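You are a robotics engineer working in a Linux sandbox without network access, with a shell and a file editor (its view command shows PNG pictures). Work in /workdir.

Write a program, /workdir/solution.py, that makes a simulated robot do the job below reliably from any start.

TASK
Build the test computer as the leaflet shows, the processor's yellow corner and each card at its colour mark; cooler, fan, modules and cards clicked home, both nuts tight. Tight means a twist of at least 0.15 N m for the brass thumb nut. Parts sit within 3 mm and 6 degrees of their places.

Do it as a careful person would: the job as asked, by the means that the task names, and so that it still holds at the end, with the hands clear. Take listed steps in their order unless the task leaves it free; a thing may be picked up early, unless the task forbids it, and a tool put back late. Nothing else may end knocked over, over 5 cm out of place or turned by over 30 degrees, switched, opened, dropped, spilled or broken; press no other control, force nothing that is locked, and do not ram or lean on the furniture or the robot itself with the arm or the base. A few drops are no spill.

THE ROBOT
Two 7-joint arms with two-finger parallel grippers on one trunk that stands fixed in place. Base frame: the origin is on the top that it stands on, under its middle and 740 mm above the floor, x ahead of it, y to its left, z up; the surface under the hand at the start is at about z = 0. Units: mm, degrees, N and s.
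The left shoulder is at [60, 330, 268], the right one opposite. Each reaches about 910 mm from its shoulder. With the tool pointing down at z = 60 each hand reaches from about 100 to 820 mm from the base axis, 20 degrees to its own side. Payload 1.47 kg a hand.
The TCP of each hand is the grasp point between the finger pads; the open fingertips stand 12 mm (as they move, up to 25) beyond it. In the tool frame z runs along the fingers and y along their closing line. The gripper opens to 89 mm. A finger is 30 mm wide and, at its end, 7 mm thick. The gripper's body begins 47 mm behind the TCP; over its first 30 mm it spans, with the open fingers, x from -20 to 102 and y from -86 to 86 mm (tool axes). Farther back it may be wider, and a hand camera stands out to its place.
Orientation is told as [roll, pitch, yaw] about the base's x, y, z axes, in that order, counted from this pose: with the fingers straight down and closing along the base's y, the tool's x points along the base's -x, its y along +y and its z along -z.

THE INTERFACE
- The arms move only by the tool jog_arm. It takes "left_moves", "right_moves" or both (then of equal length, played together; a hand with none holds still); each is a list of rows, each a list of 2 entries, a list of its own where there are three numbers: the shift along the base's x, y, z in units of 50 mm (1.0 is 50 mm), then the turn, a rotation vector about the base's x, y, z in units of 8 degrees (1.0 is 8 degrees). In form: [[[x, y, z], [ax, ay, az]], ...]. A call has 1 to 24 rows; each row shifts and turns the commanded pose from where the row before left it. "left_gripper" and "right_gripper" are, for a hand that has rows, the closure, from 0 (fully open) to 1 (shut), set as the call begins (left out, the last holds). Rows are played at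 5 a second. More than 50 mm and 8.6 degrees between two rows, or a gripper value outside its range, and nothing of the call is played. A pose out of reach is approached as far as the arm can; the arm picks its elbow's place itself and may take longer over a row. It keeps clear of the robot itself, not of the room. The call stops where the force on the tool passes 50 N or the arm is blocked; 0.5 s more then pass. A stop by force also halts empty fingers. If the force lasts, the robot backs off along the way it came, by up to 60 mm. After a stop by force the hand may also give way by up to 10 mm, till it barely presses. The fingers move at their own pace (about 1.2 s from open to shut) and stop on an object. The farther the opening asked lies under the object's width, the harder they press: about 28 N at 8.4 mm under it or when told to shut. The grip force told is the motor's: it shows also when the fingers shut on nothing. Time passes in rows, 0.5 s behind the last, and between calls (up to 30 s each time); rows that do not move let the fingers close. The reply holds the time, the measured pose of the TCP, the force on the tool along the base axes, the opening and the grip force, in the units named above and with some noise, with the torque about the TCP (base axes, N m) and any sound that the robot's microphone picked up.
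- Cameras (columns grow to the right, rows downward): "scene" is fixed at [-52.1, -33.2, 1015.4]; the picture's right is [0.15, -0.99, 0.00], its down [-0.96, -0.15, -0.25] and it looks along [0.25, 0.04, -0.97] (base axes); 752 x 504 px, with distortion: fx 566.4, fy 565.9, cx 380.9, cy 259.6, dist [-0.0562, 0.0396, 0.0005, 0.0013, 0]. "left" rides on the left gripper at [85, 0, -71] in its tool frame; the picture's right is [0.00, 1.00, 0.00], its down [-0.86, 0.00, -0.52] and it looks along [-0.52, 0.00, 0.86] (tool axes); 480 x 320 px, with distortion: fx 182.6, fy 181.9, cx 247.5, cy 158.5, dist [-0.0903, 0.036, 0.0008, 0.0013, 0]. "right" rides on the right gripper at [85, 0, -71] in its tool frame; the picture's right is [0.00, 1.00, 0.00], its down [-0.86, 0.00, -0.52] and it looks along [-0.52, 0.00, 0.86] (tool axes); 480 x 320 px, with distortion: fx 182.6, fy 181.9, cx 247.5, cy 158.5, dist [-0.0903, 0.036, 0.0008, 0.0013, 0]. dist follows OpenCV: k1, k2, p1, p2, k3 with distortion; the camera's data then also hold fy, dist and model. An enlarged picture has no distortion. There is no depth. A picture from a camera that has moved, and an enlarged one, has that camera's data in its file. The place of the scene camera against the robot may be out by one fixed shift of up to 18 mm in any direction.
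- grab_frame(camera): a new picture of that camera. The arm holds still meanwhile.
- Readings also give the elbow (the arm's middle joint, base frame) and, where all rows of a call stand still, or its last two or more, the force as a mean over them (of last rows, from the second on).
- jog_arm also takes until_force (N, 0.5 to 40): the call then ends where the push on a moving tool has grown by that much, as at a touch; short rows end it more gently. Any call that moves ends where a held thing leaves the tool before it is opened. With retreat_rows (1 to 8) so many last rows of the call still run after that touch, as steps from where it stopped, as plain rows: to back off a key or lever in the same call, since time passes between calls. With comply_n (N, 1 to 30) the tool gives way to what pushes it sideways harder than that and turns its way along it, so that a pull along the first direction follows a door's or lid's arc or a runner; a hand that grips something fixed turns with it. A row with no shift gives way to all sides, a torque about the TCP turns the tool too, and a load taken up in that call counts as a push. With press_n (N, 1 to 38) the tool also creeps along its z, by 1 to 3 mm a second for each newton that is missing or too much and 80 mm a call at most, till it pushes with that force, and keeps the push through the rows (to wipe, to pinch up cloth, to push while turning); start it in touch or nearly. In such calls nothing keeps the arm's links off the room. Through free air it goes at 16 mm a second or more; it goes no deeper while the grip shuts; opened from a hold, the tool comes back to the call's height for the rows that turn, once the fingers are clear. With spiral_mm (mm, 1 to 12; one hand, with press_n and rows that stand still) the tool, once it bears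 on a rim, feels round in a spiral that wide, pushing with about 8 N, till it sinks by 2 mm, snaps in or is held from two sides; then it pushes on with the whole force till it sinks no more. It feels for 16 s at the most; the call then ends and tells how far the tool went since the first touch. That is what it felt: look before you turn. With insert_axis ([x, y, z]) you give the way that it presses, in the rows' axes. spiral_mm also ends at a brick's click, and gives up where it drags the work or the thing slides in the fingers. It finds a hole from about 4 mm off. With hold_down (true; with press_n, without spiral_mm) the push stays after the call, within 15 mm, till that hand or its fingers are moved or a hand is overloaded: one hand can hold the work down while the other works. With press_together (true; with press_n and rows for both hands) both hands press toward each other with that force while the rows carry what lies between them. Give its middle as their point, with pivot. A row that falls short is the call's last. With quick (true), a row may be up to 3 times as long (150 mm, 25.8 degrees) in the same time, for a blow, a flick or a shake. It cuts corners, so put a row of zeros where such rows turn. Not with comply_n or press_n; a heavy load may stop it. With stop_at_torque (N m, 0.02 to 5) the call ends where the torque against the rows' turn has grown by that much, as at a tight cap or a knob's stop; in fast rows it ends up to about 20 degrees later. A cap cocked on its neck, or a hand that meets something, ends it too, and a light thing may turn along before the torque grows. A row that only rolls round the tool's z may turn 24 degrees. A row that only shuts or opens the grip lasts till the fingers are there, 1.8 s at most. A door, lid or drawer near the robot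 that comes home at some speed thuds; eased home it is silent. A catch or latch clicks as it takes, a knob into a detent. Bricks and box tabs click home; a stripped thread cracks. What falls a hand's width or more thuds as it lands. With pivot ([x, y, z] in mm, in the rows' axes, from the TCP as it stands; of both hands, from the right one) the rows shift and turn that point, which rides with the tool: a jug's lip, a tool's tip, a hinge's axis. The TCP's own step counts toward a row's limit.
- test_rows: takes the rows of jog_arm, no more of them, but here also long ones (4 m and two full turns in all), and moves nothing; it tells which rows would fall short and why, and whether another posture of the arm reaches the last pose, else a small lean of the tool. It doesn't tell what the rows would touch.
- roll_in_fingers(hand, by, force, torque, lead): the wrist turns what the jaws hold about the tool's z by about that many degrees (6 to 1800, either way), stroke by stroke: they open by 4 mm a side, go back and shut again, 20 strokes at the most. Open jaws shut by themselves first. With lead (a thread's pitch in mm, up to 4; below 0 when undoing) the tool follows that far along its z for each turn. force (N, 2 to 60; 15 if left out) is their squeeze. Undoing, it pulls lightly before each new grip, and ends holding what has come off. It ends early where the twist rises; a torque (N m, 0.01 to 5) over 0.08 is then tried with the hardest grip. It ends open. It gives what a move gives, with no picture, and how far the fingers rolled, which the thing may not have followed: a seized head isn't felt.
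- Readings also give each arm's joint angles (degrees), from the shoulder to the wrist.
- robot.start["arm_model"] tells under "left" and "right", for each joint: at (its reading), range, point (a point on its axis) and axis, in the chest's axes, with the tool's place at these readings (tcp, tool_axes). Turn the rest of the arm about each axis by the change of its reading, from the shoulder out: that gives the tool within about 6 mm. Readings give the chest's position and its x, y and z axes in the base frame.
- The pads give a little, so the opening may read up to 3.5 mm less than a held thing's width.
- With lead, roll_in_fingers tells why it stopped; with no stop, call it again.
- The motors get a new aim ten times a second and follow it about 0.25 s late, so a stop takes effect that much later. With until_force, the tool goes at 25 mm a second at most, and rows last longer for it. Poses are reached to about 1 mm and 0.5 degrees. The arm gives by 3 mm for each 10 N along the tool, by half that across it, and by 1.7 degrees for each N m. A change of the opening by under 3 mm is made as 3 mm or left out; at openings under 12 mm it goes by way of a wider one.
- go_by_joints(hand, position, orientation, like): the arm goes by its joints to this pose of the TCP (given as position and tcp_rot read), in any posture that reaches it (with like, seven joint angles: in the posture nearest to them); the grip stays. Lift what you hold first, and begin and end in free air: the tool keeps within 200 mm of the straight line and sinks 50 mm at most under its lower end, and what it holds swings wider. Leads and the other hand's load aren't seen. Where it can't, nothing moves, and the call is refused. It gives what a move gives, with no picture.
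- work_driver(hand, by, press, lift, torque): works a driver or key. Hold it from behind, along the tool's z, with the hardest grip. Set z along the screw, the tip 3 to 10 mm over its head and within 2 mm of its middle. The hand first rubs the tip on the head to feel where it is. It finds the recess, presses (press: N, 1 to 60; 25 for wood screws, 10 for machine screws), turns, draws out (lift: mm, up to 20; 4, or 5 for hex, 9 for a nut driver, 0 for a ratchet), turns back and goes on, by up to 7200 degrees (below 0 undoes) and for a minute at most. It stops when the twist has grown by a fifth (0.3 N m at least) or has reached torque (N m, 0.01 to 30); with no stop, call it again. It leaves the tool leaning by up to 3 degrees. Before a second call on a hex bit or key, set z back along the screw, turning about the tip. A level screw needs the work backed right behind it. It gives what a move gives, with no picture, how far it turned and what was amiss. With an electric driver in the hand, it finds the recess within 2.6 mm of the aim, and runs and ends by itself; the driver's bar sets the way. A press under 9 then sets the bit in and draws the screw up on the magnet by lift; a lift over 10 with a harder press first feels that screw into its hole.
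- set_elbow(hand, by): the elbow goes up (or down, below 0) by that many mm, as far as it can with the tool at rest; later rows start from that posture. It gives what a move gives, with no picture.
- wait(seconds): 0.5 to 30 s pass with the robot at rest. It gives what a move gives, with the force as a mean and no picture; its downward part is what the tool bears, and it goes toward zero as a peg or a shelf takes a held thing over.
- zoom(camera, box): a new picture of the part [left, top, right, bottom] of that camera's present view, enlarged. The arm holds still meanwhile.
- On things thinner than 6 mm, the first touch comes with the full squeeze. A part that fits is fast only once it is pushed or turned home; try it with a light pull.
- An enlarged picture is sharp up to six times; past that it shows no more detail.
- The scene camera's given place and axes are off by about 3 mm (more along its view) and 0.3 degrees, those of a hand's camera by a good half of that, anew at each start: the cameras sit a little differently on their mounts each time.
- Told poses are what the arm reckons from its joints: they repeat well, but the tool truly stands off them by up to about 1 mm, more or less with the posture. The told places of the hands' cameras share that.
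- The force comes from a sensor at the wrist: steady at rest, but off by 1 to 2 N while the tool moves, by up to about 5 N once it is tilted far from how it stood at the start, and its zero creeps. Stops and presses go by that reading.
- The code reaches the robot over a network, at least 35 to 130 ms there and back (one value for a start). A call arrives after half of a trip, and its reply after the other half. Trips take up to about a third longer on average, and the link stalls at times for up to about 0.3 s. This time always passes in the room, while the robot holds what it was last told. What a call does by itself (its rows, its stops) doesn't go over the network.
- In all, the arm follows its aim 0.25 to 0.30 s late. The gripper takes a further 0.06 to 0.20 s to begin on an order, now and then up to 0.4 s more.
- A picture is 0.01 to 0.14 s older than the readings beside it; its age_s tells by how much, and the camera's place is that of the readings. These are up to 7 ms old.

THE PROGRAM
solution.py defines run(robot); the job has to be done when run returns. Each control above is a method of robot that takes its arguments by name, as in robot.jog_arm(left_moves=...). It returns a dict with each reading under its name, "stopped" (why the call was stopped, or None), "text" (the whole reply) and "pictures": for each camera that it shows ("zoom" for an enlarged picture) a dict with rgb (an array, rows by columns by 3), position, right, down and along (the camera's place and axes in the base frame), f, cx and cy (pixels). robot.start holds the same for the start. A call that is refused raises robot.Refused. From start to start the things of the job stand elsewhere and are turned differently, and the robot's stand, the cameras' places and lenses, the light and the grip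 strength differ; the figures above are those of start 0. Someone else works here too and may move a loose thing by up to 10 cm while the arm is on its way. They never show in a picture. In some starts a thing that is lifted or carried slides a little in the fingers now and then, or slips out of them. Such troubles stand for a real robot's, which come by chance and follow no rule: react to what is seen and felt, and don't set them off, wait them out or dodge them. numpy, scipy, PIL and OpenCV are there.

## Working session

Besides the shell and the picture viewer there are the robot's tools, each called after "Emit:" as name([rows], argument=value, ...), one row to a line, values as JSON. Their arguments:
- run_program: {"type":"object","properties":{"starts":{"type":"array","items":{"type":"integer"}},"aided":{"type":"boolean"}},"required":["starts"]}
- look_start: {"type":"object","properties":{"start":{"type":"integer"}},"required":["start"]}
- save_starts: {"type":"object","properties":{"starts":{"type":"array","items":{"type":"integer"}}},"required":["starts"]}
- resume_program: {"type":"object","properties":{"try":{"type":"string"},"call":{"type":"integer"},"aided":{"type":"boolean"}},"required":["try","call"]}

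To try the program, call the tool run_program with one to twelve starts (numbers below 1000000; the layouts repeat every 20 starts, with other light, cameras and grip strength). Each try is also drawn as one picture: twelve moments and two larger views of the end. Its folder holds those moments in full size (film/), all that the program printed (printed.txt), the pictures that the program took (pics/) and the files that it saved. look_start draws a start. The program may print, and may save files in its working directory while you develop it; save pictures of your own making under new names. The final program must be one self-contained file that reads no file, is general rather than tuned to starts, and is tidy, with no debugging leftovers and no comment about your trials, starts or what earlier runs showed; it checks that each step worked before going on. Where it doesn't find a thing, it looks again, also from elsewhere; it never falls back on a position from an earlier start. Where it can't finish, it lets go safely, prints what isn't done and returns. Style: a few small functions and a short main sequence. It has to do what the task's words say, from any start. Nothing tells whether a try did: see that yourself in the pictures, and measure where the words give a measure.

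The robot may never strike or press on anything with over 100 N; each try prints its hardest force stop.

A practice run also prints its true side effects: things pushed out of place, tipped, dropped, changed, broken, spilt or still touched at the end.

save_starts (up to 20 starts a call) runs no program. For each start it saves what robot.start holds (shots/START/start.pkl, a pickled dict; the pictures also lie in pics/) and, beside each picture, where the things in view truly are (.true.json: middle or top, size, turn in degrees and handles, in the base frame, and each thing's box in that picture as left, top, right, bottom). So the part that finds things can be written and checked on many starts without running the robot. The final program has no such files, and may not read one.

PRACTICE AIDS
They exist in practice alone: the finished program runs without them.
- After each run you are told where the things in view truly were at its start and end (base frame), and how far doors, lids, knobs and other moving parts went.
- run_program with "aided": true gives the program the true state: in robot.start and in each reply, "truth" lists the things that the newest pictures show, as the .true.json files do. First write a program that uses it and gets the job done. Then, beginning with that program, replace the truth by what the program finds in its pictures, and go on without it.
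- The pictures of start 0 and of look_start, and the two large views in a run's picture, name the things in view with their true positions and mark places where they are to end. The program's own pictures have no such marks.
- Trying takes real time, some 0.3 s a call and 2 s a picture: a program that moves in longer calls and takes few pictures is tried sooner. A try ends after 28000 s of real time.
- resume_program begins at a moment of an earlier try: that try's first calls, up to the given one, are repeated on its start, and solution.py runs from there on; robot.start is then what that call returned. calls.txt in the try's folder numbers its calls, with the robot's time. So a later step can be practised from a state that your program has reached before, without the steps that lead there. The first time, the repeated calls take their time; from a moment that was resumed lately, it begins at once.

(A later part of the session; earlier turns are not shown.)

```bash
cd /workdir && cat src/g_finding.py
```

```text
# ---------------------------------------------------------------- finding the things

MAP = np.dstack(np.mgrid[0:620:4, -600:600:4]).astype(float)    # places on the table
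GREEN, BLUE = (100, 175, 0.15), (185, 230, 0.15)                # from and to which hue, and the least saturation
PAINTS = {PROCESSOR: (245, 350, 0.06), REGULATOR: (20, 65, 0.25), MEMORY: GREEN, NUT: (20, 65, 0.25)}
FLAT_TURNS = [np.outer(range(-40, 41, 20), (0, 1, 0)), 180 * np.eye(3)] * 2    # a flat part looks much alike after these
LIKELY, CLEAR = 0.1, 0.35                                       # how surely a loose part is recognised


def measure(room, thing, views, doubt, pivot=None):
    """Corrects the thing's pose from the views; tells how surely it was there, or 0."""
    pivot = frame(thing.middle) if pivot is None else pivot
    match = fit(thing.shape, views, Guess(thing.pose, pivot, doubt), room.solids(thing))
    if match.share > SURE:
        thing.set(match.pose, thing.base)
    return match.share * (match.share > SURE)


def measure_waiting(room, part, views, doubt):
    """Measures a part that waits to be picked; a board may lean either way in its slot."""
    if part.base in room.arms:
        return measure(room, part, views, (doubt, 1, 1, 0.5, doubt + 1, 2 * doubt), part.pose @ frame(part.kind.core))
    if part.kind.is_board and part.base:
        return measure(room, part, views, (doubt / 1.5, doubt / 1.5, 0.3, 0.2, 3, doubt / 3), part.pose @ part.foot)
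    askew = 2 if len(views) > 1 and not part.base else 0.3
    return measure(room, part, views, (doubt, doubt, askew, askew / 2, askew / 2, doubt))


def measure_in_slot(room, part, views):
    """Measures a board against its holder from close by: its foot stands in the slot, but it may lean either way."""
    holder = part.base
    if not (part.kind.is_board and holder in room.holders
            and measure(room, holder, views, (3, 3, 1.5, 0.1, 0.1, 1), frame(part.middle))):
        return 0
    foot = part.home.pose @ part.foot
    leans = [foot @ frame(turn=(0, lean, 0)) @ inv(part.foot) for lean in (-4, 0, 4)]
    pose, share, _ = max((fit(part.shape, views, Guess(pose, foot, (0.4, 2, 0.3, 0.2, 1, 0.3)), room.solids(part))
                          for pose in leans), key=lambda match: match.share)
    if share > SURE:
        part.set(pose, holder)
    holder.place = raised(holder.place, -holder.place[2, 3])
    return share * (share > SURE)


def overlook(room):
    """Parks the arms and takes a wide view from each."""
    for thing in room.chassis, *room.holders:
        if thing.found:
            thing.place = upright(*thing.place[:2, 3], 0, yaw_of(thing.place))
    for arm in sorted(room.arms, key=lambda arm: arm.pose[1, 3] * arm.chain.mirror):
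        arm.park()
    return {arm: arm.look_round((300, -170 * arm.chain.mirror, 0)) for arm in room.arms}


def nearest_first(room, point):
    return sorted(room.arms, key=lambda arm: np.linalg.norm(arm.pose[:3, 3] - point))


def balanced(view):
    """The view's picture without its colour cast."""
    return (view.rgb * 128 / view.grey).astype(np.float32)


def has_hue(rgb, hues):
    hue, saturation, _ = cv2.split(cv2.cvtColor(rgb, cv2.COLOR_RGB2HSV))
    return (hues[0] < hue) & (hue < hues[1]) & (saturation > hues[2])


def mapped(view, picture, height):
    """A picture of the view laid out on the map, as if all that it shows were at this height."""
    spots = view.project(np.dstack([MAP, np.full(MAP.shape[:2], height)])).astype(np.float32)
    return cv2.remap(picture.astype(np.float32), spots, None, cv2.INTER_LINEAR)


def rectangles(views, hues, plate, count):
    """Poses in which a plate, given as a box, best covers what has these hues."""
    mask = np.max([mapped(view, has_hue(balanced(view), hues), plate[2] + plate[5]) for view in views], 0)
    around, scores = np.dstack(np.mgrid[-180:181:4, -180:181:4]), []
    for yaw in range(0, 180, 3):
        out = (np.abs(around @ upright(0, 0, 0, yaw)[:2, :2]) - plate[3:5]).max(2)
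        scores.append(cv2.filter2D(mask, -1, 2. * (out < 0) - (out < 12), borderType=cv2.BORDER_CONSTANT))
    scores = np.array(scores)
    for _ in range(count):
        turn, *cell = np.unravel_index(scores.argmax(), scores.shape)
        scores[:, np.linalg.norm(MAP - MAP[*cell], axis=2) < 170] = 0
        for quarter in range(4):
            yield upright(*MAP[*cell], 0, 3 * turn + 90 * quarter) @ frame(-plate[:3] * (1, 1, 0))


def locate(room, thing, wide):
    """Finds the chassis or a holder, where it was or else by its colour."""
    def check(arm):
        view = arm.look(thing.pose[:3, 3], 170)
        seen = measure(room, thing, [view], (3, 3, 3, 0.1, 0.1, 1.5))
        thing.place = upright(*view.ground(view.project(thing.pose[:3, 3]), 0), yaw_of(thing.pose))
        return seen

    if thing.found and check(nearest_first(room, thing.middle)[0]):
        return
    loaded = Shape(thing.shape.boxes, [thing.shape.edges] + [
        turned(part.shape.edges[::3], part.place) for part in room.parts if part.base is thing])
    plate = (GREEN, CHASSIS.boxes[1], 1) if thing is room.chassis else (BLUE, thing.shape.boxes[0], 2)
    matches = [fit(loaded, [wide[nearest_first(room, pose[:3, 3])[0]]], Guess(pose, pose, (6, 6, 3, 0.1, 0.1, 3)), [])
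               for pose in rectangles(wide.values(), *plate)]
    thing.place = max(matches, key=lambda match: match.share).pose
    if not any(map(check, nearest_first(room, thing.middle))):
        thing.place = NOWHERE
        raise Trouble(f'the {thing.name} is not to be seen')


def sharp(view):
    """Where the view has clear edges."""
    smooth = np.log(cv2.GaussianBlur(balanced(view), (0, 0), 0.8) + 20)
    return cv2.morphologyEx(smooth, cv2.MORPH_GRADIENT, np.ones((3, 3))).max(2) > 0.2


def locate_leaflet(room, wide):
    """Takes the nearest long edge across the far side of the table for the leaflet's foot."""
    edges = np.max([mapped(view, sharp(view) & ~view.cover(room.solids(), 6), 0) for view in wide.values()], 0)
    points, lines = MAP[(edges > 0.3) & (MAP[..., 0] > 360)], [(600, 0, 0)]
    for yaw in range(-10, 11):
        counts = np.bincount((points @ (1, np.tan(np.radians(yaw))) // 4).astype(int))
        lines += [(4 * k, yaw, counts[k]) for k in np.flatnonzero(counts > 45)[:3]]
    nearest = min(lines)[0]
    room.put_leaflet(*max((line for line in lines if line[0] < nearest + 30), key=lambda line: line[2] - line[0] / 2)[:2])


def main_colour(views, points, solids):
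    """Which of red, green and blue (0, 1 or 2) the points show most."""
    colours = np.concatenate([view.colours(points[view.shows(points, solids)]) for view in views])
    if len(colours) < 3:
        raise Trouble('a colour is not to be seen')
    return np.median(colours - colours.mean(1, keepdims=True), 0).argmax()


def read_marks(room):
    middles = [apply(room.chassis.pose, (*mark.mean(0), 15.5)) for mark in MARKS]
    views = [arm.look(middles[1], 150) for arm in room.arms]
    for view in views:
        seen = fit(CHASSIS, [view], Guess(room.chassis.pose, room.chassis.pose, (3, 3, 0.3, 0.1, 0.1, 0.5)), [])
        view.move(room.chassis.pose @ inv(seen.pose))
    spread = np.c_[np.r_[circle(0, 0, 2), circle(0, 0, 4)], np.zeros(24)]
    marks = {main_colour(views, middle + spread, room.solids()): seat for middle, seat in zip(middles, CARD_SEATS)}
    if len(marks) < 3:
        raise Trouble('the colour marks cannot be told apart')
    room.marks = marks


def changes(view, before):
    """Where the view differs from an earlier one from about the same place."""
    spots = np.dstack(np.meshgrid(*map(np.arange, view.rgb.shape[1::-1])))
    source = before.project(view.ground(spots, 15)).astype(np.float32)
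    now, then = (np.log(cv2.GaussianBlur(rgb, (0, 0), 0.7) + 30) for rgb in (
        balanced(view), cv2.remap(balanced(before), source, None, cv2.INTER_LINEAR, borderMode=cv2.BORDER_REPLICATE)))
    return np.maximum(now - cv2.dilate(then, np.ones((3, 3))), cv2.erode(then, np.ones((3, 3))) - now).max(2) > 0.15


def unexplained(room, view, before):
    """Where the view shows something that is not accounted for."""
    colours = cv2.GaussianBlur(balanced(view), (0, 0), 1)
    odd = (sharp(view) | has_hue(colours, (70, 350, 0.12))) & ~view.cover(room.obstacles(), 3)
    for holder in room.holders:
        bare = view.cover([(holder.pose, holder.shape.boxes[:1])], -3) & ~view.cover(room.solids(holder), 5)
        odd |= bare & ~has_hue(colours, BLUE)
    if before:
        odd |= changes(view, before) & ~view.cover([room.leaflet], 0)
    filled = cv2.morphologyEx(odd.astype(np.uint8), cv2.MORPH_CLOSE, np.ones((5, 5)))
    return cv2.morphologyEx(filled, cv2.MORPH_OPEN, np.ones((5, 5)))


def suspects(room, view, before):
    """The places and radii of the things in the view that are not accounted for."""
    blobs = cv2.dilate(unexplained(room, view, before), np.ones((7, 7)))
    for contour in cv2.findContours(blobs, cv2.RETR_EXTERNAL, cv2.CHAIN_APPROX_SIMPLE)[0]:
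        middle, radius = cv2.minEnclosingCircle(view.ground(contour[:, 0], 15)[:, :2].astype(np.float32))
        if 0 < middle[0] < 640 and abs(middle[1]) < 620:
            yield np.r_[middle, 15], radius - 6


def darkness(view):
    """How black each pixel is, from 0 to 1; the hand does not count."""
    black = np.interp(cv2.blur(balanced(view), (3, 3)).max(2), (25, 85), (1, 0))
    return (black * ~view.cover(view.hand, 2)).astype(np.float32)


def likeness(view, shape, pose, solids):
    """How well what lies within the outline stands out and has the thing's own colour or grain, from 0 to 1."""
    def share(mask):
        return (mask & inside).sum() / max(inside.sum(), 1)

    inside, distinct = view.cover([(pose, shape.boxes)], -1), contrast(view, shape, pose)
    if shape is COOLER:
        distinct = max(distinct, share(sharp(view)), 0.5)
    if shape is FAN:    # seen edge on or half hidden, it is like any dark bar
        distinct = max(distinct, 0.65) * min(len(view.edges(shape, pose, solids)[0]) / 170, 1) ** 0.75
        distinct *= min(share(darkness(view) > 0.5) / 0.4, 1)
    return distinct ** 2 * (min(share(has_hue(balanced(view), PAINTS[shape])) / 0.3, 1) if shape in PAINTS else 1)


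def recognise(room, part, views, place, reach=1):
    """How surely the part lies near the place, in any way, from 0 to 1; and its likeliest pose."""
    shape, solids, slack, eye = part.shape, room.solids(part), 1 + part.shape.radius / 15, views[0].eye
    twins = [other.middle for other in room.parts if other.shape is shape and other is not part]

    def refit(pose, views):
        pivot = frame(apply(pose, shape.middle) - eye) @ views[0].camera
        pose, share, least = fit(shape, views, Guess(pose, pivot, (slack, slack, 6, 7, 7, 7)), solids)
        sight = unit(apply(pose, shape.middle) - eye)
        alone = all(np.linalg.norm(np.cross(twin - eye, sight)) > 9 for twin in twins)
        looks = (share + least) / 2 * np.mean([likeness(view, shape, pose, solids) for view in views])
        sunk = -distance_to(solids + [TABLE], apply(pose, shape.skin)).min() * (len(views) > 1)
        return alone * part.steadiness(pose) * np.interp(sunk, (4, 11), (1, 0.4)) * looks, pose

    columns = np.c_[circle(*place[:2], 0.6 * shape.radius), np.zeros(12)] + np.arange(8, 30)[:, None, None] * UP
    bed = part.bed if part.found else 8 + np.median((distance_to(solids, columns) < 2).sum(0))
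    poses = likely_poses(shape, views[0], place, reach * (5 + 7 * slack), bed, 6 * (shape is FAN) * darkness(views[0]))
    poses = [pose for _, pose in sorted((refit(pose, views[:1]) for pose in poses), key=by_worth)[-8:]]
    best = max((refit(pose, views) for pose in poses + [part.pose] * int(part.found)), key=by_worth)
    for turns in FLAT_TURNS if part.kind.is_board else FLAT_TURNS[1:2] * (shape is FAN):
        poses = [best[1] @ frame(part.kind.core, turn) @ frame(-part.kind.core) for turn in turns]
        best = max(best, *(refit(pose, views) for pose in poses), key=by_worth)
    return best


def put_at_rest(room, part, pose, view, doubt=12):
    """Takes this for the loose part's pose: on what lies under it, and the right way round of those that look alike."""
    middle = apply(pose, part.shape.middle)
    if part.shape is BAR and tilt_of(pose) > 90 or part.shape is FAN and wrong_label(pose, view):
        pose = pose @ frame(2 * part.shape.middle, (180, 0, 0))
    if part.shape is REGULATOR and wrong_face(pose, view):
        pose = pose @ upright(0, 0, 0, 180)
    if tilt_of(pose) < (3 if part.shape is PROCESSOR else 7):
        pose = upright(*middle, yaw_of(pose)) @ frame(-part.shape.middle)
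    points, away = apply(pose, part.shape.hull), unit(middle - view.eye)
    steps, solids = np.linspace(-doubt, doubt, 97), near(room.solids(part) + [TABLE], middle, part.shape.radius + 15)
    gaps = np.array([distance_to(solids, points + step * away).min() for step in steps])
    part.set(frame(steps[(np.abs(gaps) + 0.1 * np.abs(steps)).argmin()] * away) @ pose, None)
    if part.shape is NUT:
        part.place = part.pose @ upright(0, 0, 0, np.degrees(np.arctan2(pose[2, 1], pose[2, 0])))
    if part.shape is PROCESSOR and tilt_of(pose) < 60:
        part.place = part.pose @ upright(0, 0, 0, 90 * yellow_corner(part, view))


def wrong_label(pose, view):
    """Whether the fan clearly shows its bare underside where this pose has its bright label, or the reverse."""
    facing_eye = unit(apply(inv(pose), view.eye) - FAN.middle)[2]
    hub, rim = (np.median(view.colours(apply(pose, np.c_[ring, np.full(len(ring), 12 * (facing_eye > 0))])))
                for ring in (circle(0, 0, 4), np.r_[rectangle(0, 0, 22, 15), rectangle(0, 0, 15, 22)]))
    return abs(facing_eye) > 0.3 and (facing_eye > 0) != (hub > 1.5 * rim)


def wrong_face(pose, view):
    """Whether the regulator clearly shows its bare back where this pose has its row of components, or the reverse."""
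    row, bare = (view.colours(apply(pose, np.linspace((0, -28, z), (0, 28, z))))[:, 0] for z in (-26, -7))
    facing_eye = unit(apply(inv(pose), view.eye))[0]
    return abs(facing_eye) > 0.5 and (facing_eye < 0) != (np.mean(row < 0.7 * bare) > 0.2)


def yellow_corner(part, view):
    """By how many quarter turns the processor's yellow corner is off the one where it is taken to be."""
    patch = np.c_[circle(-17.3, -17.3, 1.2), np.full(12, 2.6)]
    corners = [view.colours(apply(part.pose @ upright(0, 0, 0, 90 * k), patch)) for k in range(4)]
    return np.argmax([np.median(colours[:, 1] - colours[:, 2]) for colours in corners])


def search_from(room, part, wide, before):
    """Looks closer at what these wide views show, the likeliest first; tells whether the part is there."""
    last = room.holders[0].middle if part.last_seen is None else part.last_seen
    places = [] if part.last_seen is None else [(200, 1, nearest_first(room, last)[0], np.r_[last[:2], 20])]
    for arm, view in wide.items():
        for place, radius in suspects(room, view, before.get(arm)):
            size = np.exp(-abs(np.log(max(radius, 1) / part.shape.radius)))
            far = np.linalg.norm(place - last) / 2 + np.linalg.norm(place - view.eye)
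            if size > 0.35:
                places.append((far - 400 * size, min(1.5 * size, 1), arm, place))
    best = LIKELY, None, None
    for _, size, arm, place in sorted(places, key=by_worth)[:10]:
        view = arm.look(place, max(85, part.shape.radius + 25))
        worth, pose = recognise(room, part, [view], place)
        in_vain = sum(np.linalg.norm(apply(pose, part.shape.middle) - old) < 25 for old in part.missed_at)
        best = max(best, (worth * size * 0.6 ** in_vain, pose, view), key=by_worth)
        if best[0] > CLEAR:
            break
    if best[2]:
        put_at_rest(room, part, *best[1:])
    if best[0] > CLEAR:
        room.wall = min(room.wall, part.middle[1] - 35)
    return part.found


def search_elsewhere(room, part):
    """Looks for the part from other places than where the arms are parked."""
    for arm, (x, y) in itertools.product(room.arms, ((300, 0), (380, -200), (380, 200), (480, -60))):
        try:
            arm.go(upright(x, y * arm.chain.mirror, 420, 180) @ DOWN)
        except Trouble:
            continue
        found = search_from(room, part, {arm: arm.look_round(arm.pose[:3, 3] * (0.85, 1, 0))}, {})
        arm.park()
        if found:
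            return
    raise Trouble('it is not to be seen')


def survey(room):
    """Finds the chassis, the holders, the leaflet and the parts that wait to be fitted."""
    for arm in room.arms:
        if arm.mount is arm.told_mount and arm.gap > OPEN - 1:
            arm.calibrate()
    wide = overlook(room)
    for thing in room.chassis, *room.holders:
        locate(room, thing, wide)
    locate_leaflet(room, wide)
    if not room.marks:
        read_marks(room)
    waiting = [part for part in room.parts if part.base not in (room.chassis, *room.arms)]
    for part in waiting:
        if not part.found or not any(is_there(room, arm, part) for arm in nearest_first(room, part.middle)):
            part.lose()
    for part in sorted(waiting, key=lambda part: (part.shape is NUT, part.shape is COOLER)):
        if not part.found:
            search_from(room, part, wide, room.before)


def is_there(room, arm, part):
    view = arm.look(part.middle, max(85, part.shape.radius + 25))
    if not measure_waiting(room, part, [view], 3):
        return False
    if part.shape is PROCESSOR and yellow_corner(part, view):
        put_at_rest(room, part, part.pose, view)
    if part.kind.is_board and part.base:
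        part.place = part.home.place
    return True


def inspect(room, part):
    """Finds out from close by just how a loose part lies."""
    def choices():
        points, solids = apply(part.pose, random.choice(part.shape.skin, 60)), room.obstacles(part)
        for arm, yaw, back in itertools.product(room.arms, range(0, 360, 45), (30, -40, 120)):
            hover = upright(*part.middle[:2], 175 + part.shape.radius, yaw) @ DOWN @ frame((back, 0, 0))
            posture, margin = arm.posture_for([hover])
            hidden = hidden_by(solids, (hover @ arm.mount)[:3, 3], points + 2 * UP).mean()
            yield margin - abs(back - 30) / 8 - 30 * hidden + random.uniform(0, 8), arm, hover, posture

    worth, arm, hover, posture = max(choices(), key=by_worth)
    if worth < -40:
        raise Trouble('it is out of reach')
    arm.travel(posture, hover)
    arm.grip(OPEN)
    views, = arm.look_twice(part.middle, part.shape.radius + 40)
    worth, pose = recognise(room, part, views, part.middle)
    if worth < CLEAR:    # it may have rolled or toppled
        worth, pose = max((worth, pose), recognise(room, part, views, part.middle, 2.3), key=by_worth)
    if worth < LIKELY:
        part.missed_at.append(part.middle)
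        raise Trouble('it is not where it was')
    put_at_rest(room, part, pose, views[0], 4)
```

```bash
cd /workdir && cat src/c_arm.py src/e_motion.py; cat dev/x7.py dev/log.py; ls -dt */ | head; ls -dt tries/* 2>/dev/null | head -14
```

```text
# ---------------------------------------------------------------- the robot's shape and reach

def fingertip(gap):
    """How far the fingertips stand beyond the TCP at this opening."""
    return np.sqrt(55 ** 2 - (gap / 2 - 9) ** 2) - 29.8


def hand_boxes(gap):
    tip, boxes = fingertip(gap), []
    for side in (-1, 1):
        for half_x, inner, outer, low, high in ((16, 0, 7, 0, 41), (9, 7, 14, 9, 50), (16, 0, 22, 41, 72),
                                                (7, 22, 36, 52, 85), (7, 36, 50, 61, 95)):
            boxes.append(box((-half_x, half_x), side * (gap / 2 + np.array([inner, outer])), (tip - low, tip - high)))
    return np.array(boxes + [box((-27, 27), (-52, 52), (-47, -150)), box((-52, -27), (-18, 18), (-78, -130)),
                             box((70, 106), (-14, 14), (-62, -100)), box((27, 70), (-7, 7), (-90, -125))])


@cache
def hand_skin(gap, step=200):
    return skin(hand_boxes(gap), step)


def lowest(tool, gap):
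    return apply(tool, hand_skin(round(gap)))[:, 2].min()


def finger_edges(side, gap=88.8):
    """The silhouette of an open finger as the hand's own camera sees it."""
    pad, tip = side * gap / 2, fingertip(gap)
    lines = (((16, pad + 7.4 * side, tip - 4), (16, pad + 7.4 * side, tip - 17)),
             ((15, pad + 3 * side, tip - 1), (15, pad + 6 * side, tip - 1)),
             ((-10, pad, tip - 1.6), (10, pad, tip - 1.6)), ((-14, pad, tip - 22), (-14, pad, tip - 6)))
    return np.concatenate([edge(*line, ((1, 0, 0), NO_FACE), side, 1) for line in lines])


FINGERS = Shape([block(0, 0, 1, 1, -1, 1)], [finger_edges(-1), finger_edges(1)])
# The back of a finger that holds a board, as it is seen from the tool's +y or -y.
FINGER_BACKS = Shape([block(0, 0, 1, 1, -1, 1)], [
    edge((x0, 7.8 * side, z0), (x1, 7.8 * side, z1), ((0, side, 0), NO_FACE), 0, 1) for side in (-1, 1)
    for x0, z0, x1, z1 in ((-16, -12, -16, 21), (-12, 25.3, 12, 25.3), (16, 21, 16, -12))])


def rod(link, start, end, radius, count=2):
    return [(link, *point, radius) for point in np.linspace(start, end, count)]


# Balls (link, x, y, z, radius) that fill the right arm as it points straight up; the left is its mirror image.
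ARM_BALLS = np.array(
    rod(0, (0, 0, 40), (0, 0, 200), 50, 4) + rod(0, (0, -5, 268), (0, 20, 268), 52)
    + rod(1, (0, 80, 268), (0, 70, 370), 55) + rod(1, (0, 30, 410), (0, 0, 470), 50)
    + rod(2, (10, 0, 510), (52, 0, 561), 50) + rod(3, (52, -70, 561), (-15, -70, 575), 56)
    + rod(3, (-25, -45, 640), (-25, 0, 730), 52, 3) + rod(4, (-25, 20, 810), (-25, 55, 900), 42)
    + rod(5, (-25, 0, 903), (-101, 0, 903), 46) + rod(5, (-101, 0, 950), (-101, 0, 1000), 44)
    + rod(6, (-101, -22, 1060), (-101, 22, 1060), 40) + rod(6, (-189, 0, 1069), (-150, 0, 1042), 22)
    + rod(6, (-101, -45, 1105), (-101, 45, 1105), 28, 3) + rod(6, (-101, -15, 1155), (-101, 15, 1155), 22))
POLE_BALLS = np.array(rod(0, (2, 0, 120), (-70, 0, 450), 20, 12) + rod(0, (-70, 0, 480), (-120, 0, 900), 45, 8))
STAND = (np.eye(4), np.array([box((-112, 75), (-27, 27), (82, 106)), block(0, 0, 42, 42, 0, 82),
                              block(0, 0, 62, 35, 0, 10)]))
COLUMNS = [(upright(60, y, 0, yaw), np.array([block(0, 0, 60, 25, 0, 12), block(0, 0, 48, 20, 0, 300)]))
           for y in (-330, 330) for yaw in (0, 45, 90, 135)]


def ball_gaps(first, first_radii, second, second_radii):
    apart = np.linalg.norm(first[..., :, None, :] - second[..., None, :, :], axis=-1)
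    return (apart - first_radii[:, None] - second_radii).min((-1, -2))


class Chain:
    """The kinematics of one arm, for many postures at once."""

    def __init__(self, start, side):
        model = start['arm_model'][side]
        self.mirror = 1 if side == 'right' else -1
        self.rest, self.limits = np.array(model['at']), np.array(model['range'])
        self.axes = unit(np.array(model['axis']))
        self.points = np.array(model['point']) + start['chest position']
        self.tcp = frame(np.array(model['tcp']) + start['chest position'])
        self.tcp[:3, :3] = np.array(model['tool_axes']).T
        self.owner, self.radii = ARM_BALLS[:, 0].astype(int), ARM_BALLS[:, 4]
        straight = ARM_BALLS[:, 1:4] * (1, self.mirror, 1) + (*self.points[0, :2], 0)
        back = inv(self.links(np.zeros((1, 7)))[0])
        self.centres = np.array([(*apply(back[link], point), 1) for link, point in zip(self.owner, straight)])

    def links(self, joints):
        turns = (joints - self.rest)[..., None] * self.axes
        spins = Rotation.from_rotvec(turns.reshape(-1, 3), degrees=True).as_matrix().reshape(-1, 7, 3, 3)
        links = np.tile(np.eye(4), (len(joints), 7, 1, 1))
        links[..., :3, :3] = spins
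        links[..., :3, 3] = self.points - np.einsum('nkij,kj->nki', spins, self.points)
        for k in range(1, 7):
            links[:, k] = links[:, k - 1] @ links[:, k]
        return links

    def tools(self, joints):
        return self.links(joints)[:, 6] @ self.tcp

    def balls(self, joints):
        return np.einsum('nkij,kj->nki', self.links(joints)[:, self.owner, :3], self.centres)

    def solve(self, goal, joints, rounds=30):
        """Takes each posture the shortest way to the goal; tells which got there."""
        joints = joints.copy()
        for _ in range(rounds):
            links = self.links(joints)
            tools = links[:, 6] @ self.tcp
            turn = Rotation.from_matrix(goal[:3, :3] @ tools[:, :3, :3].transpose(0, 2, 1)).as_rotvec()
            error = np.c_[(goal[:3, 3] - tools[:, :3, 3]) / 300, turn]
            axes = np.einsum('nkij,kj->nki', links[..., :3, :3], self.axes)
            points = np.einsum('nkij,kj->nki', links[..., :3, :3], self.points) + links[..., :3, 3]
            slopes = np.concatenate([np.cross(axes, tools[:, None, :3, 3] - points) / 300, axes], -1)
            square = slopes.transpose(0, 2, 1) @ slopes + 3e-4 * np.eye(6)
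            step = np.degrees(slopes @ np.linalg.solve(square, error[..., None]))[..., 0]
            joints += step * 25 / np.maximum(np.abs(step).max(1, keepdims=True), 25)
        return joints, np.abs(error).max(1) < 2e-3

    def postures(self, goal):
        """Elbow-up postures at the goal."""
        out = goal[:2, 3] - self.points[0, :2]
        bearing = np.degrees(np.arctan2(out[1], out[0]))
        seeds = []
        for swivel, lean in itertools.product(range(-75, 76, 15), (-30, 20)):
            spin = self.mirror * (bearing - yaw_of(goal @ DOWN))
            seeds.append([self.mirror * bearing - swivel, lean, swivel, 120, 0, 65, spin % 360 - 180])
        joints, reached = self.solve(goal, np.array(seeds, float))
        joints[:, 4::2] = (joints[:, 4::2] + 180) % 360 - 180
        return joints[reached & (np.abs(joints[:, 2]) < 100) & (joints[:, 5] > 15)]

    def slack(self, joints):
        """Degrees left before any joint's end."""
        return np.minimum(joints - self.limits[:, 0], self.limits[:, 1] - joints).min(1)

    def own_clearance(self, balls):
        """How far the arm keeps from itself and from the camera's pole."""
        low, high, hand = self.owner <= 1, self.owner >= 4, self.owner == 6
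        middle = (self.owner == 2) | (self.owner == 3)
        return np.min([ball_gaps(balls[:, high], self.radii[high], balls[:, low], self.radii[low]),
                       ball_gaps(balls[:, hand], self.radii[hand], balls[:, middle], self.radii[middle]),
                       ball_gaps(balls, self.radii, POLE_BALLS[:, 1:4], POLE_BALLS[:, 4])], 0)


# ---------------------------------------------------------------- moving

CEILING = 128    # nothing on the table but the leaflet reaches this height
OPEN = 89
TOO_TIGHT = -4   # the least margin that an arm can work with
TABLE = (np.eye(4), box((-300, 900), (-900, 900), (-100, 0))[None])
LOW_AIR = (np.eye(4), box((-300, 900), (-900, 900), (-100, CEILING))[None])
STILL = [[0, 0, 0], [0, 0, 0]]
PAD = frame((0, 0, 17))    # the middle of what the pads hold


def camera_of(picture):
    camera = frame(picture['position'])
    camera[:3, :3] = np.c_[picture['right'], picture['down'], picture['along']]
    return camera


def above(tool, part=None, place=None):
    """The tool's pose, raised till it, and a part at this place in it, hang clear of everything."""
    points = np.r_[hand_skin(18), apply(place, part.shape.skin) if part else np.zeros((0, 3))]
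    return raised(tool, max(CEILING + 15 - apply(tool, points)[:, 2].min(), 0))


class Arm:
    def __init__(self, robot, side, room):
        self.robot, self.side, self.room = robot, side, room
        self.chain, self.refused, self.grey = Chain(robot.start, side), [], 128
        self.read(robot.start)
        self.pose[:3, :3] = self.chain.tcp[:3, :3]
        self.aim, self.lens = self.pose, robot.start['pictures'][side]
        self.told_mount = self.mount = inv(self.pose) @ camera_of(self.lens)

    def read(self, reply):
        self.reply, self.gap = reply, reply[self.side + '_finger_gap']
        heard = ''.join(line for line in reply['text'].splitlines() if line.startswith('heard'))
        self.room.clicks += heard.count('snap') + heard.count('click') - heard.count('pop')
        self.joints = np.array(reply[self.side + '_joint angles'])
        self.force = np.array(reply[self.side + '_contact_force'])
        turn = Rotation.from_euler('xyz', reply[self.side + '_tcp_rot'], degrees=True)
        self.pose = frame(reply[self.side + '_position'], turn.as_rotvec(degrees=True)) @ DOWN

    def call(self, control, **arguments):
        self.read(getattr(self.robot, control)(**arguments))
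        return self.reply['stopped']

    def play(self, rows, gap=None, **options):
        if gap is not None:
            options[self.side + '_gripper'] = float(np.clip(1 - gap / OPEN, 0, 1))
        return self.call('jog_arm', **{self.side + '_moves': rows}, **options)

    def jog(self, goal, pace=30, **options):
        """Goes straight to the goal, pace mm to a row; tells why it stopped, if it did."""
        shift, turn = goal[:3, 3] - self.aim[:3, 3], turn_between(self.aim, goal)
        count = int(np.clip(max(np.linalg.norm(shift) / pace, np.linalg.norm(turn) / 6) + 1, 1, 22))
        stopped = self.play([[list(shift / count / 50), list(turn / count / 8)]] * count + [STILL] * 2, **options)
        self.aim = self.pose if stopped else goal
        return stopped

    def glide(self, goal, pace=30, within=1.2, **options):
        """Goes straight to the goal, and corrects till the hand is within so many mm of it."""
        for _ in range(5):
            if self.jog(goal, pace, **options):
                raise Trouble(f'the {self.side} hand met something')
            miss = np.linalg.norm(self.pose[:3, 3] - goal[:3, 3])
            if miss < within and np.linalg.norm(turn_between(self.pose, goal)) < 0.5:
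                return
            self.aim = self.pose
        if miss > within + 1.5:
            raise Trouble(f'the {self.side} hand was held up')

    def touch(self, goal, force=4):
        """Goes slowly toward the goal till something pushes back; tells how far above the goal it ended."""
        self.jog(goal, 2, until_force=force)
        return self.pose[2, 3] - goal[2, 3]

    def yield_through(self, rows, **options):
        """Plays rows in which the hand gives way to what it touches."""
        stopped = self.play(rows, **options)
        self.aim = self.pose
        return stopped

    def press(self, force, rows, **options):
        """Pushes straight down with this force while so many rows pass. The push stays."""
        self.yield_through([STILL] * rows, press_n=force, insert_axis=[0, 0, -1], **options)

    def feel_round(self):
        """Presses lightly and feels round in a spiral till what the hand holds sinks in."""
        self.press(10, 4, spiral_mm=4)

    def relax(self):
        self.press(1, 6, comply_n=1)

    def twist(self, angle, **options):
        """Turns the hand clockwise with what it grips; tells whether the torque stopped it almost at once."""
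        start, count = self.pose, int(angle / 6)
        stopped = self.yield_through([[[0, 0, 0], [0, 0, -angle / count / 8]]] * count, comply_n=1.5, **options)
        return 'torque' in (stopped or '') and np.linalg.norm(turn_between(start, self.pose)) < 20

    def rise(self):
        """Goes straight up, gently at first, till the fingers and what they hold are clear of everything."""
        top = above(self.aim, self.load(), self.load() and self.load().place)
        if top[2, 3] > self.aim[2, 3] + 5:
            self.jog(backed(self.aim, min(20, top[2, 3] - self.aim[2, 3])), 6)
            self.glide(frame(self.aim[:3, 3] * (1, 1, 0) - top[:3, 3] * (1, 1, 0)) @ top, within=3)

    def grip(self, gap):
        self.play([STILL] * int(4 + abs(gap - self.gap) / 12), gap)

    def bear_down(self, force, floor, rock=0):
        """Pushes down, ever harder up to this force, till a click is heard or the hand is at the floor.

        The hand rocks by so many mm along its x. The push slants toward the shoulder, since the loaded arm bends
        away from it, and gives way to what pushes it sideways. It ends early if the hand skids. The push stays.
        """
        start, unloaded, push = self.pose[:3, 3], self.force, np.zeros(3)
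        inward = unit((self.chain.points[0] - start) * (1, 1, 0))
        swing = np.diff(np.sin(np.linspace(0, 2 * np.pi, 9)))[:, None] * rock * unit(self.pose[:3, 0] * (1, 1, 0))
        while push[2] < force and self.pose[2, 3] > floor and self.room.clicks < 1:
            shift = 3 * (0.4 * inward - UP) + 0.35 * push * (1, 1, 0)
            stopped = self.play([[list(row / 50), [0, 0, 0]] for row in shift / 8 + swing] + [STILL] * 2)
            self.aim, push = self.pose if stopped else frame(shift) @ self.aim, self.force - unloaded
            if stopped or np.linalg.norm((self.pose[:3, 3] - start)[:2]) > 4:
                return

    def ease(self):
        """Takes the strain off the hand where it stands."""
        self.jog(self.pose, 3)

    def load(self):
        return next((thing for thing in self.room.things if thing.base is self), None)

    def margins(self, joints, solids):
        """How much room each posture leaves the arm, in mm beyond what it needs."""
        chain, other = self.chain, self.room.other(self)
        balls, links = chain.balls(joints), (chain.owner > 0) & (chain.owner < 6)
        shunned = chain.owner < (6 if other.load() and not other.load().ready else 7)    # hands may meet to pass a part
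        others = other.chain.balls(other.joints[None])[:, shunned]
        return np.min([chain.own_clearance(balls) - 15, 3 * (chain.slack(joints) - 4),
                       ball_gaps(balls, chain.radii, others, chain.radii[shunned]) - 15,
                       (balls[..., 1] - chain.radii).min(1) - self.room.wall,
                       (distance_to(solids, balls[:, links]) - chain.radii[links]).min(1) - 10,
                       *(3 * np.abs(joints - posture)[:, :6].max(1) - 45 for posture in self.refused)], 0)

    def follow(self, joints, poses):
        """Where these postures end as the hand goes through the poses, and their least margins on the way."""
        margins, solids = np.full(len(joints), 35.), [TABLE, STAND, self.room.leaflet] + self.room.solids()[:1]
        for pose in poses:
            joints, reached = self.chain.solve(pose, joints, 10)
            bent = 2 * (joints[:, [3, 5]] - (35, 15)).min(1)
            forward = ((160, 130) - np.abs(joints[:, [0, 2]])).min(1) / 2
            margins = np.min([margins, self.margins(joints, solids), bent, forward, np.where(reached, 35, -1e3)], 0)
        return joints, margins

    def posture_for(self, poses):
        """The posture at the first pose from which the hand best goes through the others, and its margin."""
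        joints = self.chain.postures(poses[-1])
        if not len(joints):
            return None, -1e3
        joints, margins = self.follow(joints, poses[::-1])
        best = (margins - 0.04 * np.abs(joints[:, 2]) - 0.01 * np.abs(joints - self.joints).sum(1)).argmax()
        return joints[best], margins[best]

    def route(self, posture):
        """Postures on the way to this one, between which the joints can turn evenly without touching anything."""
        load, solids = self.load(), [LOW_AIR, self.room.leaflet]
        points = hand_skin(round(self.gap), 60)
        if load:
            points = np.r_[points, apply(load.place, skin(load.shape.boxes, 60))]

        def room_at(path):
            return np.minimum(self.margins(path, solids), distance_to(solids, placed(self.chain.tools(path), points)).min(1))

        def is_free(start, end):
            room = room_at(np.linspace(start, end, int(np.abs(end - start).max() / 6) + 2))
            return room.min() >= min(room[0] - 2, room[-1] - 2, 8)

        def extended(ways, stop):
            nearest = sorted(ways, key=lambda way: 40 * len(way) + np.abs(way[-1] - stop).max())[:3]
            return next((way + [stop] for way in nearest if is_free(way[-1], stop)), None)

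        if is_free(self.joints, posture):
            return [posture]
        trees = [[self.joints]], [[posture]]
        for spread in np.linspace(5, 50, 1000):
            stop = self.joints + (posture - self.joints) * random.uniform(0.2, 0.8) + random.normal(size=7) * spread * 0.6
            stop[[1, 3]] -= spread * random.uniform(0, 0.6)
            if stop[5] > 15 and room_at(stop[None])[0] > 8:
                out, back = ways = [extended(tree, stop) for tree in trees]
                if out and back:
                    return out[1:] + back[-2::-1]
                for tree, way in zip(trees, ways):
                    tree.extend([way] if way else [])
        raise Trouble(f'the {self.side} arm has no free way')

    def travel(self, posture, goal):
        """Goes through the free air above the work to this posture, which has the hand at the goal."""
        stops, steps = [self.joints] + self.route(posture), []
        for a, b in zip(stops, stops[1:]):
            steps.extend(np.linspace(a, b, int((np.abs(b - a) / (60, 40, 60, 40, 60, 40, 150)).max()) + 2)[1:])
        for like, pose in zip(steps, [*self.chain.tools(np.array(steps))[:-1], goal]):
            angles = Rotation.from_matrix((pose @ DOWN)[:3, :3]).as_euler('xyz', degrees=True)
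            try:
                stopped = self.call('go_by_joints', hand=self.side, position=list(pose[:3, 3]), orientation=list(angles),
                                    like=list(like))
            except self.robot.Refused:
                self.refused.append(like)
                raise
            self.aim = self.pose if stopped else pose
            if stopped:
                raise Trouble(f'the {self.side} arm was stopped on its way')

    def go(self, goal):
        posture, margin = self.posture_for([goal])
        if margin < 0:
            raise Trouble(f'the {self.side} arm cannot get there')
        self.travel(posture, goal)

    def park(self):
        """Goes high over its side of the table, with the shoulder turned as far out of the way as the room allows."""
        place = upright(345, -350 * self.chain.mirror, 500, 180) @ DOWN
        if not alike(self.aim, place):
            joints, margins = self.follow(self.chain.postures(place), [place])
            self.travel(joints[(10 * np.minimum(margins, 0) - np.abs(joints[:, 0] - 65)).argmax()], place)

    def look(self, point, span):
        """An enlarged picture that shows about span mm to either side of the point."""
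        x, y, depth = apply(inv(self.pose @ self.mount), point)
        half = np.clip(self.lens['f'] * span / depth, 27, 159) * np.array([1.5, 1])
        bend = 1 - 0.06 * min((x * x + y * y) / depth ** 2, 1)
        middle = np.array([x, y]) / depth * bend * self.lens['f'] + (self.lens['cx'], self.lens['cy'])
        middle = np.clip(middle, half, (480, 320) - half)
        picture = self.robot.zoom(camera=self.side, box=[*(middle - half), *(middle + half)])['pictures']['zoom']
        self.pose = camera_of(picture) @ inv(self.told_mount)
        return View(picture, self.pose @ self.mount, [(self.pose, hand_boxes(self.gap))], self.grey)

    def look_round(self, point):
        """A wide view; it also tells which colour the grey table has for this camera."""
        view = self.look(point, 290)
        self.grey = view.grey = np.median(view.rgb, (0, 1))
        return view

    def look_twice(self, point, *spans):
        """For each span, two views of the point from either side of where the hand is."""
        pairs = [[self.aim @ frame((0, aside, 0)) for aside in pair] for pair in ((-25, 25), (-40, 0), (40, 0))]
        views = []
        for pose in max(pairs, key=lambda pair: min(self.follow(self.joints[None], pair)[1][0], 10)):
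            self.glide(pose, within=15)
            views.append([self.look(point, span) for span in spans])
        return list(zip(*views))

    def calibrate(self):
        """Finds the camera's true place on the hand from its view of the open fingers."""
        views = [self.look(apply(self.pose, (0, y, 0)), 22) for y in (-47, 47)]
        for view in views:
            view.hand = []
        best = Match(self.pose, 0, 0)
        for depth in 2, 4, 6, 2:
            match = fit(FINGERS, views, Guess(best.pose, self.pose, (2.5, 2, depth, 0.3, 0.02, 0.3)), [])
            best = match if match.share >= best.share else best
        if best.share < 0.65:
            self.glide(raised(self.aim, 20), within=3)
            raise Trouble(f'the {self.side} fingers are not to be seen')
        self.mount = inv(best.pose) @ self.pose @ self.mount
LAYOUTS={0: (233.0, 53.0), 1: (226.0, 115.0), 2: (333.0, 66.0), 3: (267.0, 17.0), 4: (232.0, 54.0), 5: (292.0, 73.0), 6: (206.0, 74.0), 7: (199.0, 128.0), 8: (194.0, 29.0), 9: (241.0, -71.0), 10: (301.0, 25.0), 11: (343.0, 6.0), 12: (196.0, 111.0), 13: (245.0, 77.0), 14: (330.0, 65.0), 15: (306.0, 13.0), 16: (331.0, 23.0), 17: (227.0, 46.0), 18: (264.0, 16.0), 19: (303.0, 21.0)}
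def note(*a): print('  *',*[np.round(x,2) if isinstance(x,float) else x for x in a])
_install,_survey,_overlook,_rise,_travel=install,survey,overlook,Arm.rise,Arm.travel
def survey(room):
    _survey(room); k='s%d'%_G['n']; checkpoint(room,k); note('surveyed',k,[p.name for p in room.parts if not p.found])
def overlook(room):
    w=_overlook(room); _G['cp']['wide%d'%_G['n']]={a.side:_keep(v) for a,v in w.items()}; return w
def install(room,part):
    k=room.parts.index(part)
    if _G.get('k')!=k:
        _G['k']=k; print('==',k,part.name,'call',_G['n']); checkpoint(room,k if k not in _G['cp'] else 'p%d'%_G['n'])
    _install(room,part)
def _drop(arm,how):
    part=arm.load(); k=part and arm.room.parts.index(part); D=globals().get('DROP',{})
    if D.get(k,'')[:1]==how and part.ready:
        spec=D.pop(k); note('DROP',spec); return float(spec[1:] or 0)
def _let(arm):
    arm.grip(arm.gap+14); arm.call('wait',seconds=1); arm.grip(0); raise Trouble('dropped on purpose')
def rise(arm):
    h=_drop(arm,'l')
    if h: arm.jog(raised(arm.aim,h),10); arm.jog(frame((3,3,0))@arm.aim); _let(arm)
    _rise(arm)
def travel(arm,posture,goal):
    f=_drop(arm,'t') if arm.load() and (not arm.load().kind.is_board or abs(arm.aim[2,3]-290)<1) else None
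    if f:
        p=arm.joints+(posture-arm.joints)*f; pose=arm.chain.tools(p[None])[0]; _travel(arm,p,pose); _let(arm)
    _travel(arm,posture,goal)
Arm.rise,Arm.travel=rise,travel
def run(robot):
    global DROP,LAST
    if 'LASTS' in globals():
        c=[t['centre'] for t in robot.start['truth'] if 'chassis' in t['name']]
        LAST=LASTS.get(min(LAYOUTS,key=lambda l:np.linalg.norm(np.subtract(LAYOUTS[l],c[0][:2]))),99) if c else 99
    if 'PLANS' in globals():
        c=[t['centre'] for t in robot.start['truth'] if 'chassis' in t['name']]
        DROP=PLANS.get(min(LAYOUTS,key=lambda l:np.linalg.norm(np.subtract(LAYOUTS[l],c[0][:2]))),{}) if c else {}
    robot=Log(robot); t0=_tm.time(); left=[]
    try:
        room,resumed=make_room(robot); print('== - start call',_G['n'])
        todo=[p for k,p in enumerate(room.parts) if not p.done and k not in globals().get('SKIP',()) and k<=globals().get('LAST',99)]
        if 'PLANS' in globals():
            todo=[p for k,p in enumerate(room.parts) if k in DROP]
            for name in KINDS:
                if not persist(room,[p for p in todo if p.name==name]):
                    finish(room)
                    if name=='cooler': break
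        else: all(persist(room,[p for p in todo if p.name==name]) for name in KINDS)
        left=[room.parts.index(p) for p in todo if not p.done]; finish(room)
    except Exception: _tb.print_exc(); left.append('crash')
    _save(); print('RESULT',left or 'built','real %.0f cpu %.0f'%(_tm.time()-t0,_tm.process_time()),*['%s %d/%.0f'%(k[:3],*v) for k,v in _G['time'].items()],' '*1700+'.')
import pickle as _pk, time as _tm, traceback as _tb
np.set_printoptions(precision=2,suppress=True,linewidth=170)
_STD=('stops so far','clock','left_','right_','chest','head pan','left joints allow','right joints allow')
class Log:
    def __init__(s,robot): s._r=robot; s.start=robot.start; s.Refused=robot.Refused; s.n=0; s.truth=robot.start.get('truth')
    def __getattr__(s,name):
        def call(**k):
            t=_tm.time()
            try: r=getattr(s._r,name)(**k); c=_G['time'].setdefault(name,[0,0]); c[0]+=1; c[1]+=_tm.time()-t
            except s._r.Refused as e: print('  REFUSED',name,e); raise
            s.n+=1; _G['n']=s.n
            if r.get('truth'): s.truth=_G['truth']=r['truth']
            side=k.get('hand') or ('left' if 'left_moves' in k else 'right' if 'right_moves' in k else None)
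            if side:
                extra=[l for l in r['text'].split('\n') if l and not l.startswith(_STD)]
                o={a:b for a,b in k.items() if not a.endswith('_moves') and a not in('hand','position','orientation','like','insert_axis')}
                o={a.split('_')[-1]:(round(b,2) if isinstance(b,float) else b) for a,b in o.items()}
                print('  #%d %.0fs %s %s %s p%s r%s F%s g%.1f/%.0f %s %s'%(s.n,r['clock'],name[:3],side[0],o or '',r[side+'_position'],r[side+'_tcp_rot'],r[side+'_contact_force'],r[side+'_finger_gap'],r[side+'_grasp_force'],[round(x) for x in r[side+'_joint angles']] if name[0]!='j' else '',' | '.join(extra)[:400]))
            return r
        return call
_G={'time':{},'n':0,'fits':[],'cp':{}}
_NAMES={id(v):k for k,v in globals().items() if isinstance(v,Shape)}
def _keep(v):
    if not hasattr(v,'_d'): v._d=dict(rgb=v.rgb.astype(np.uint8),f=v.f,cx=v.centre[0],cy=v.centre[1],camera=v.camera,hand=v.hand,grey=v.grey)
    return v._d
_fit=fit
def fit(shape,views,guess,solids):
    pose,share,_=r=_fit(shape,views,guess,solids)
    if _G.get('quiet'): return r
    D=inv(guess.pivot)@pose@inv(guess.pose)@guess.pivot; name=_NAMES.get(id(shape),'?')
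    print('  fit#%d'%len(_G['fits']),name,'%.2f'%share,np.r_[D[:3,3],turn_between(np.eye(4),D)])
    _G['fits'].append(dict(name=name,n=_G['n'],prior=guess.pose,pivot=guess.pivot,pose=pose,share=share,doubt=guess.doubt,solids=solids,views=[_keep(v) for v in views]))
    return r
def _quiet(f,label):
    def g(*a):
        q=_G.get('quiet'); _G['quiet']=True; t=_tm.process_time()
        try: r=f(*a)
        finally: _G['quiet']=q
        label(a,r,_tm.process_time()-t); return r
    return g
def _rec(a,m,t):
    room,part,views,place=a[:4]; w,pose=m
    print('  rec#%d'%len(_G['fits']),_NAMES[id(part.shape)],'%.2f'%w,'x%d'%len(views),apply(pose,part.shape.middle).round(),'tilt %.0f'%tilt_of(pose))
    _G['fits'].append(dict(name=_NAMES[id(part.shape)],n=_G['n'],place=place,pose=pose,share=w,solids=room.solids(part),views=[_keep(v) for v in views],truth=_G.get('truth')))
recognise=_quiet(recognise,_rec)
def _save(): _pk.dump(_G['fits'],open('fits.pkl','wb')); _pk.dump(_G['cp'],open('cp.pkl','wb'))
def _slim(start): return {k:({s:{a:b for a,b in p.items() if a!='rgb'} for s,p in v.items()} if k=='pictures' else v) for k,v in start.items()}
def checkpoint(room,key):
    nodes=room.things+room.arms
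    plain=lambda o:{k:v for k,v in vars(o).items() if isinstance(v,(np.ndarray,bool,int,float,tuple))}
    _G['cp'][key]=_pk.loads(_pk.dumps(dict(n=_G['n'],start=_G['start'],nodes=[plain(o) for o in nodes],bases=[None if t.base is None else nodes.index(t.base) for t in room.things],room={'leaflet':room.leaflet,'marks':room.marks},calibrated=[a.mount is not a.told_mount for a in room.arms],key=key)))
def make_room(robot):
    if 'CP' not in globals():
        _G['start']=_slim(robot.start); return Room(robot),False
    now=robot.start; robot.start=_G['start']=CP['start']; room=Room(robot); robot.start=now; nodes=room.things+room.arms
    for o,d in zip(nodes,CP['nodes']): vars(o).update(d)
    for t,b in zip(room.things,CP['bases']): t.base=None if b is None else nodes[b]
    for a in room.arms: a.read(now)
    vars(room).update(CP['room']); robot.n=_G['n']=CP['n']
    return room,True

def note(*a): print('  *',*[np.round(x,2) if isinstance(x,float) else x for x in a])
v/
runs/
dev/
src/
shots/
pics/
start0/
```

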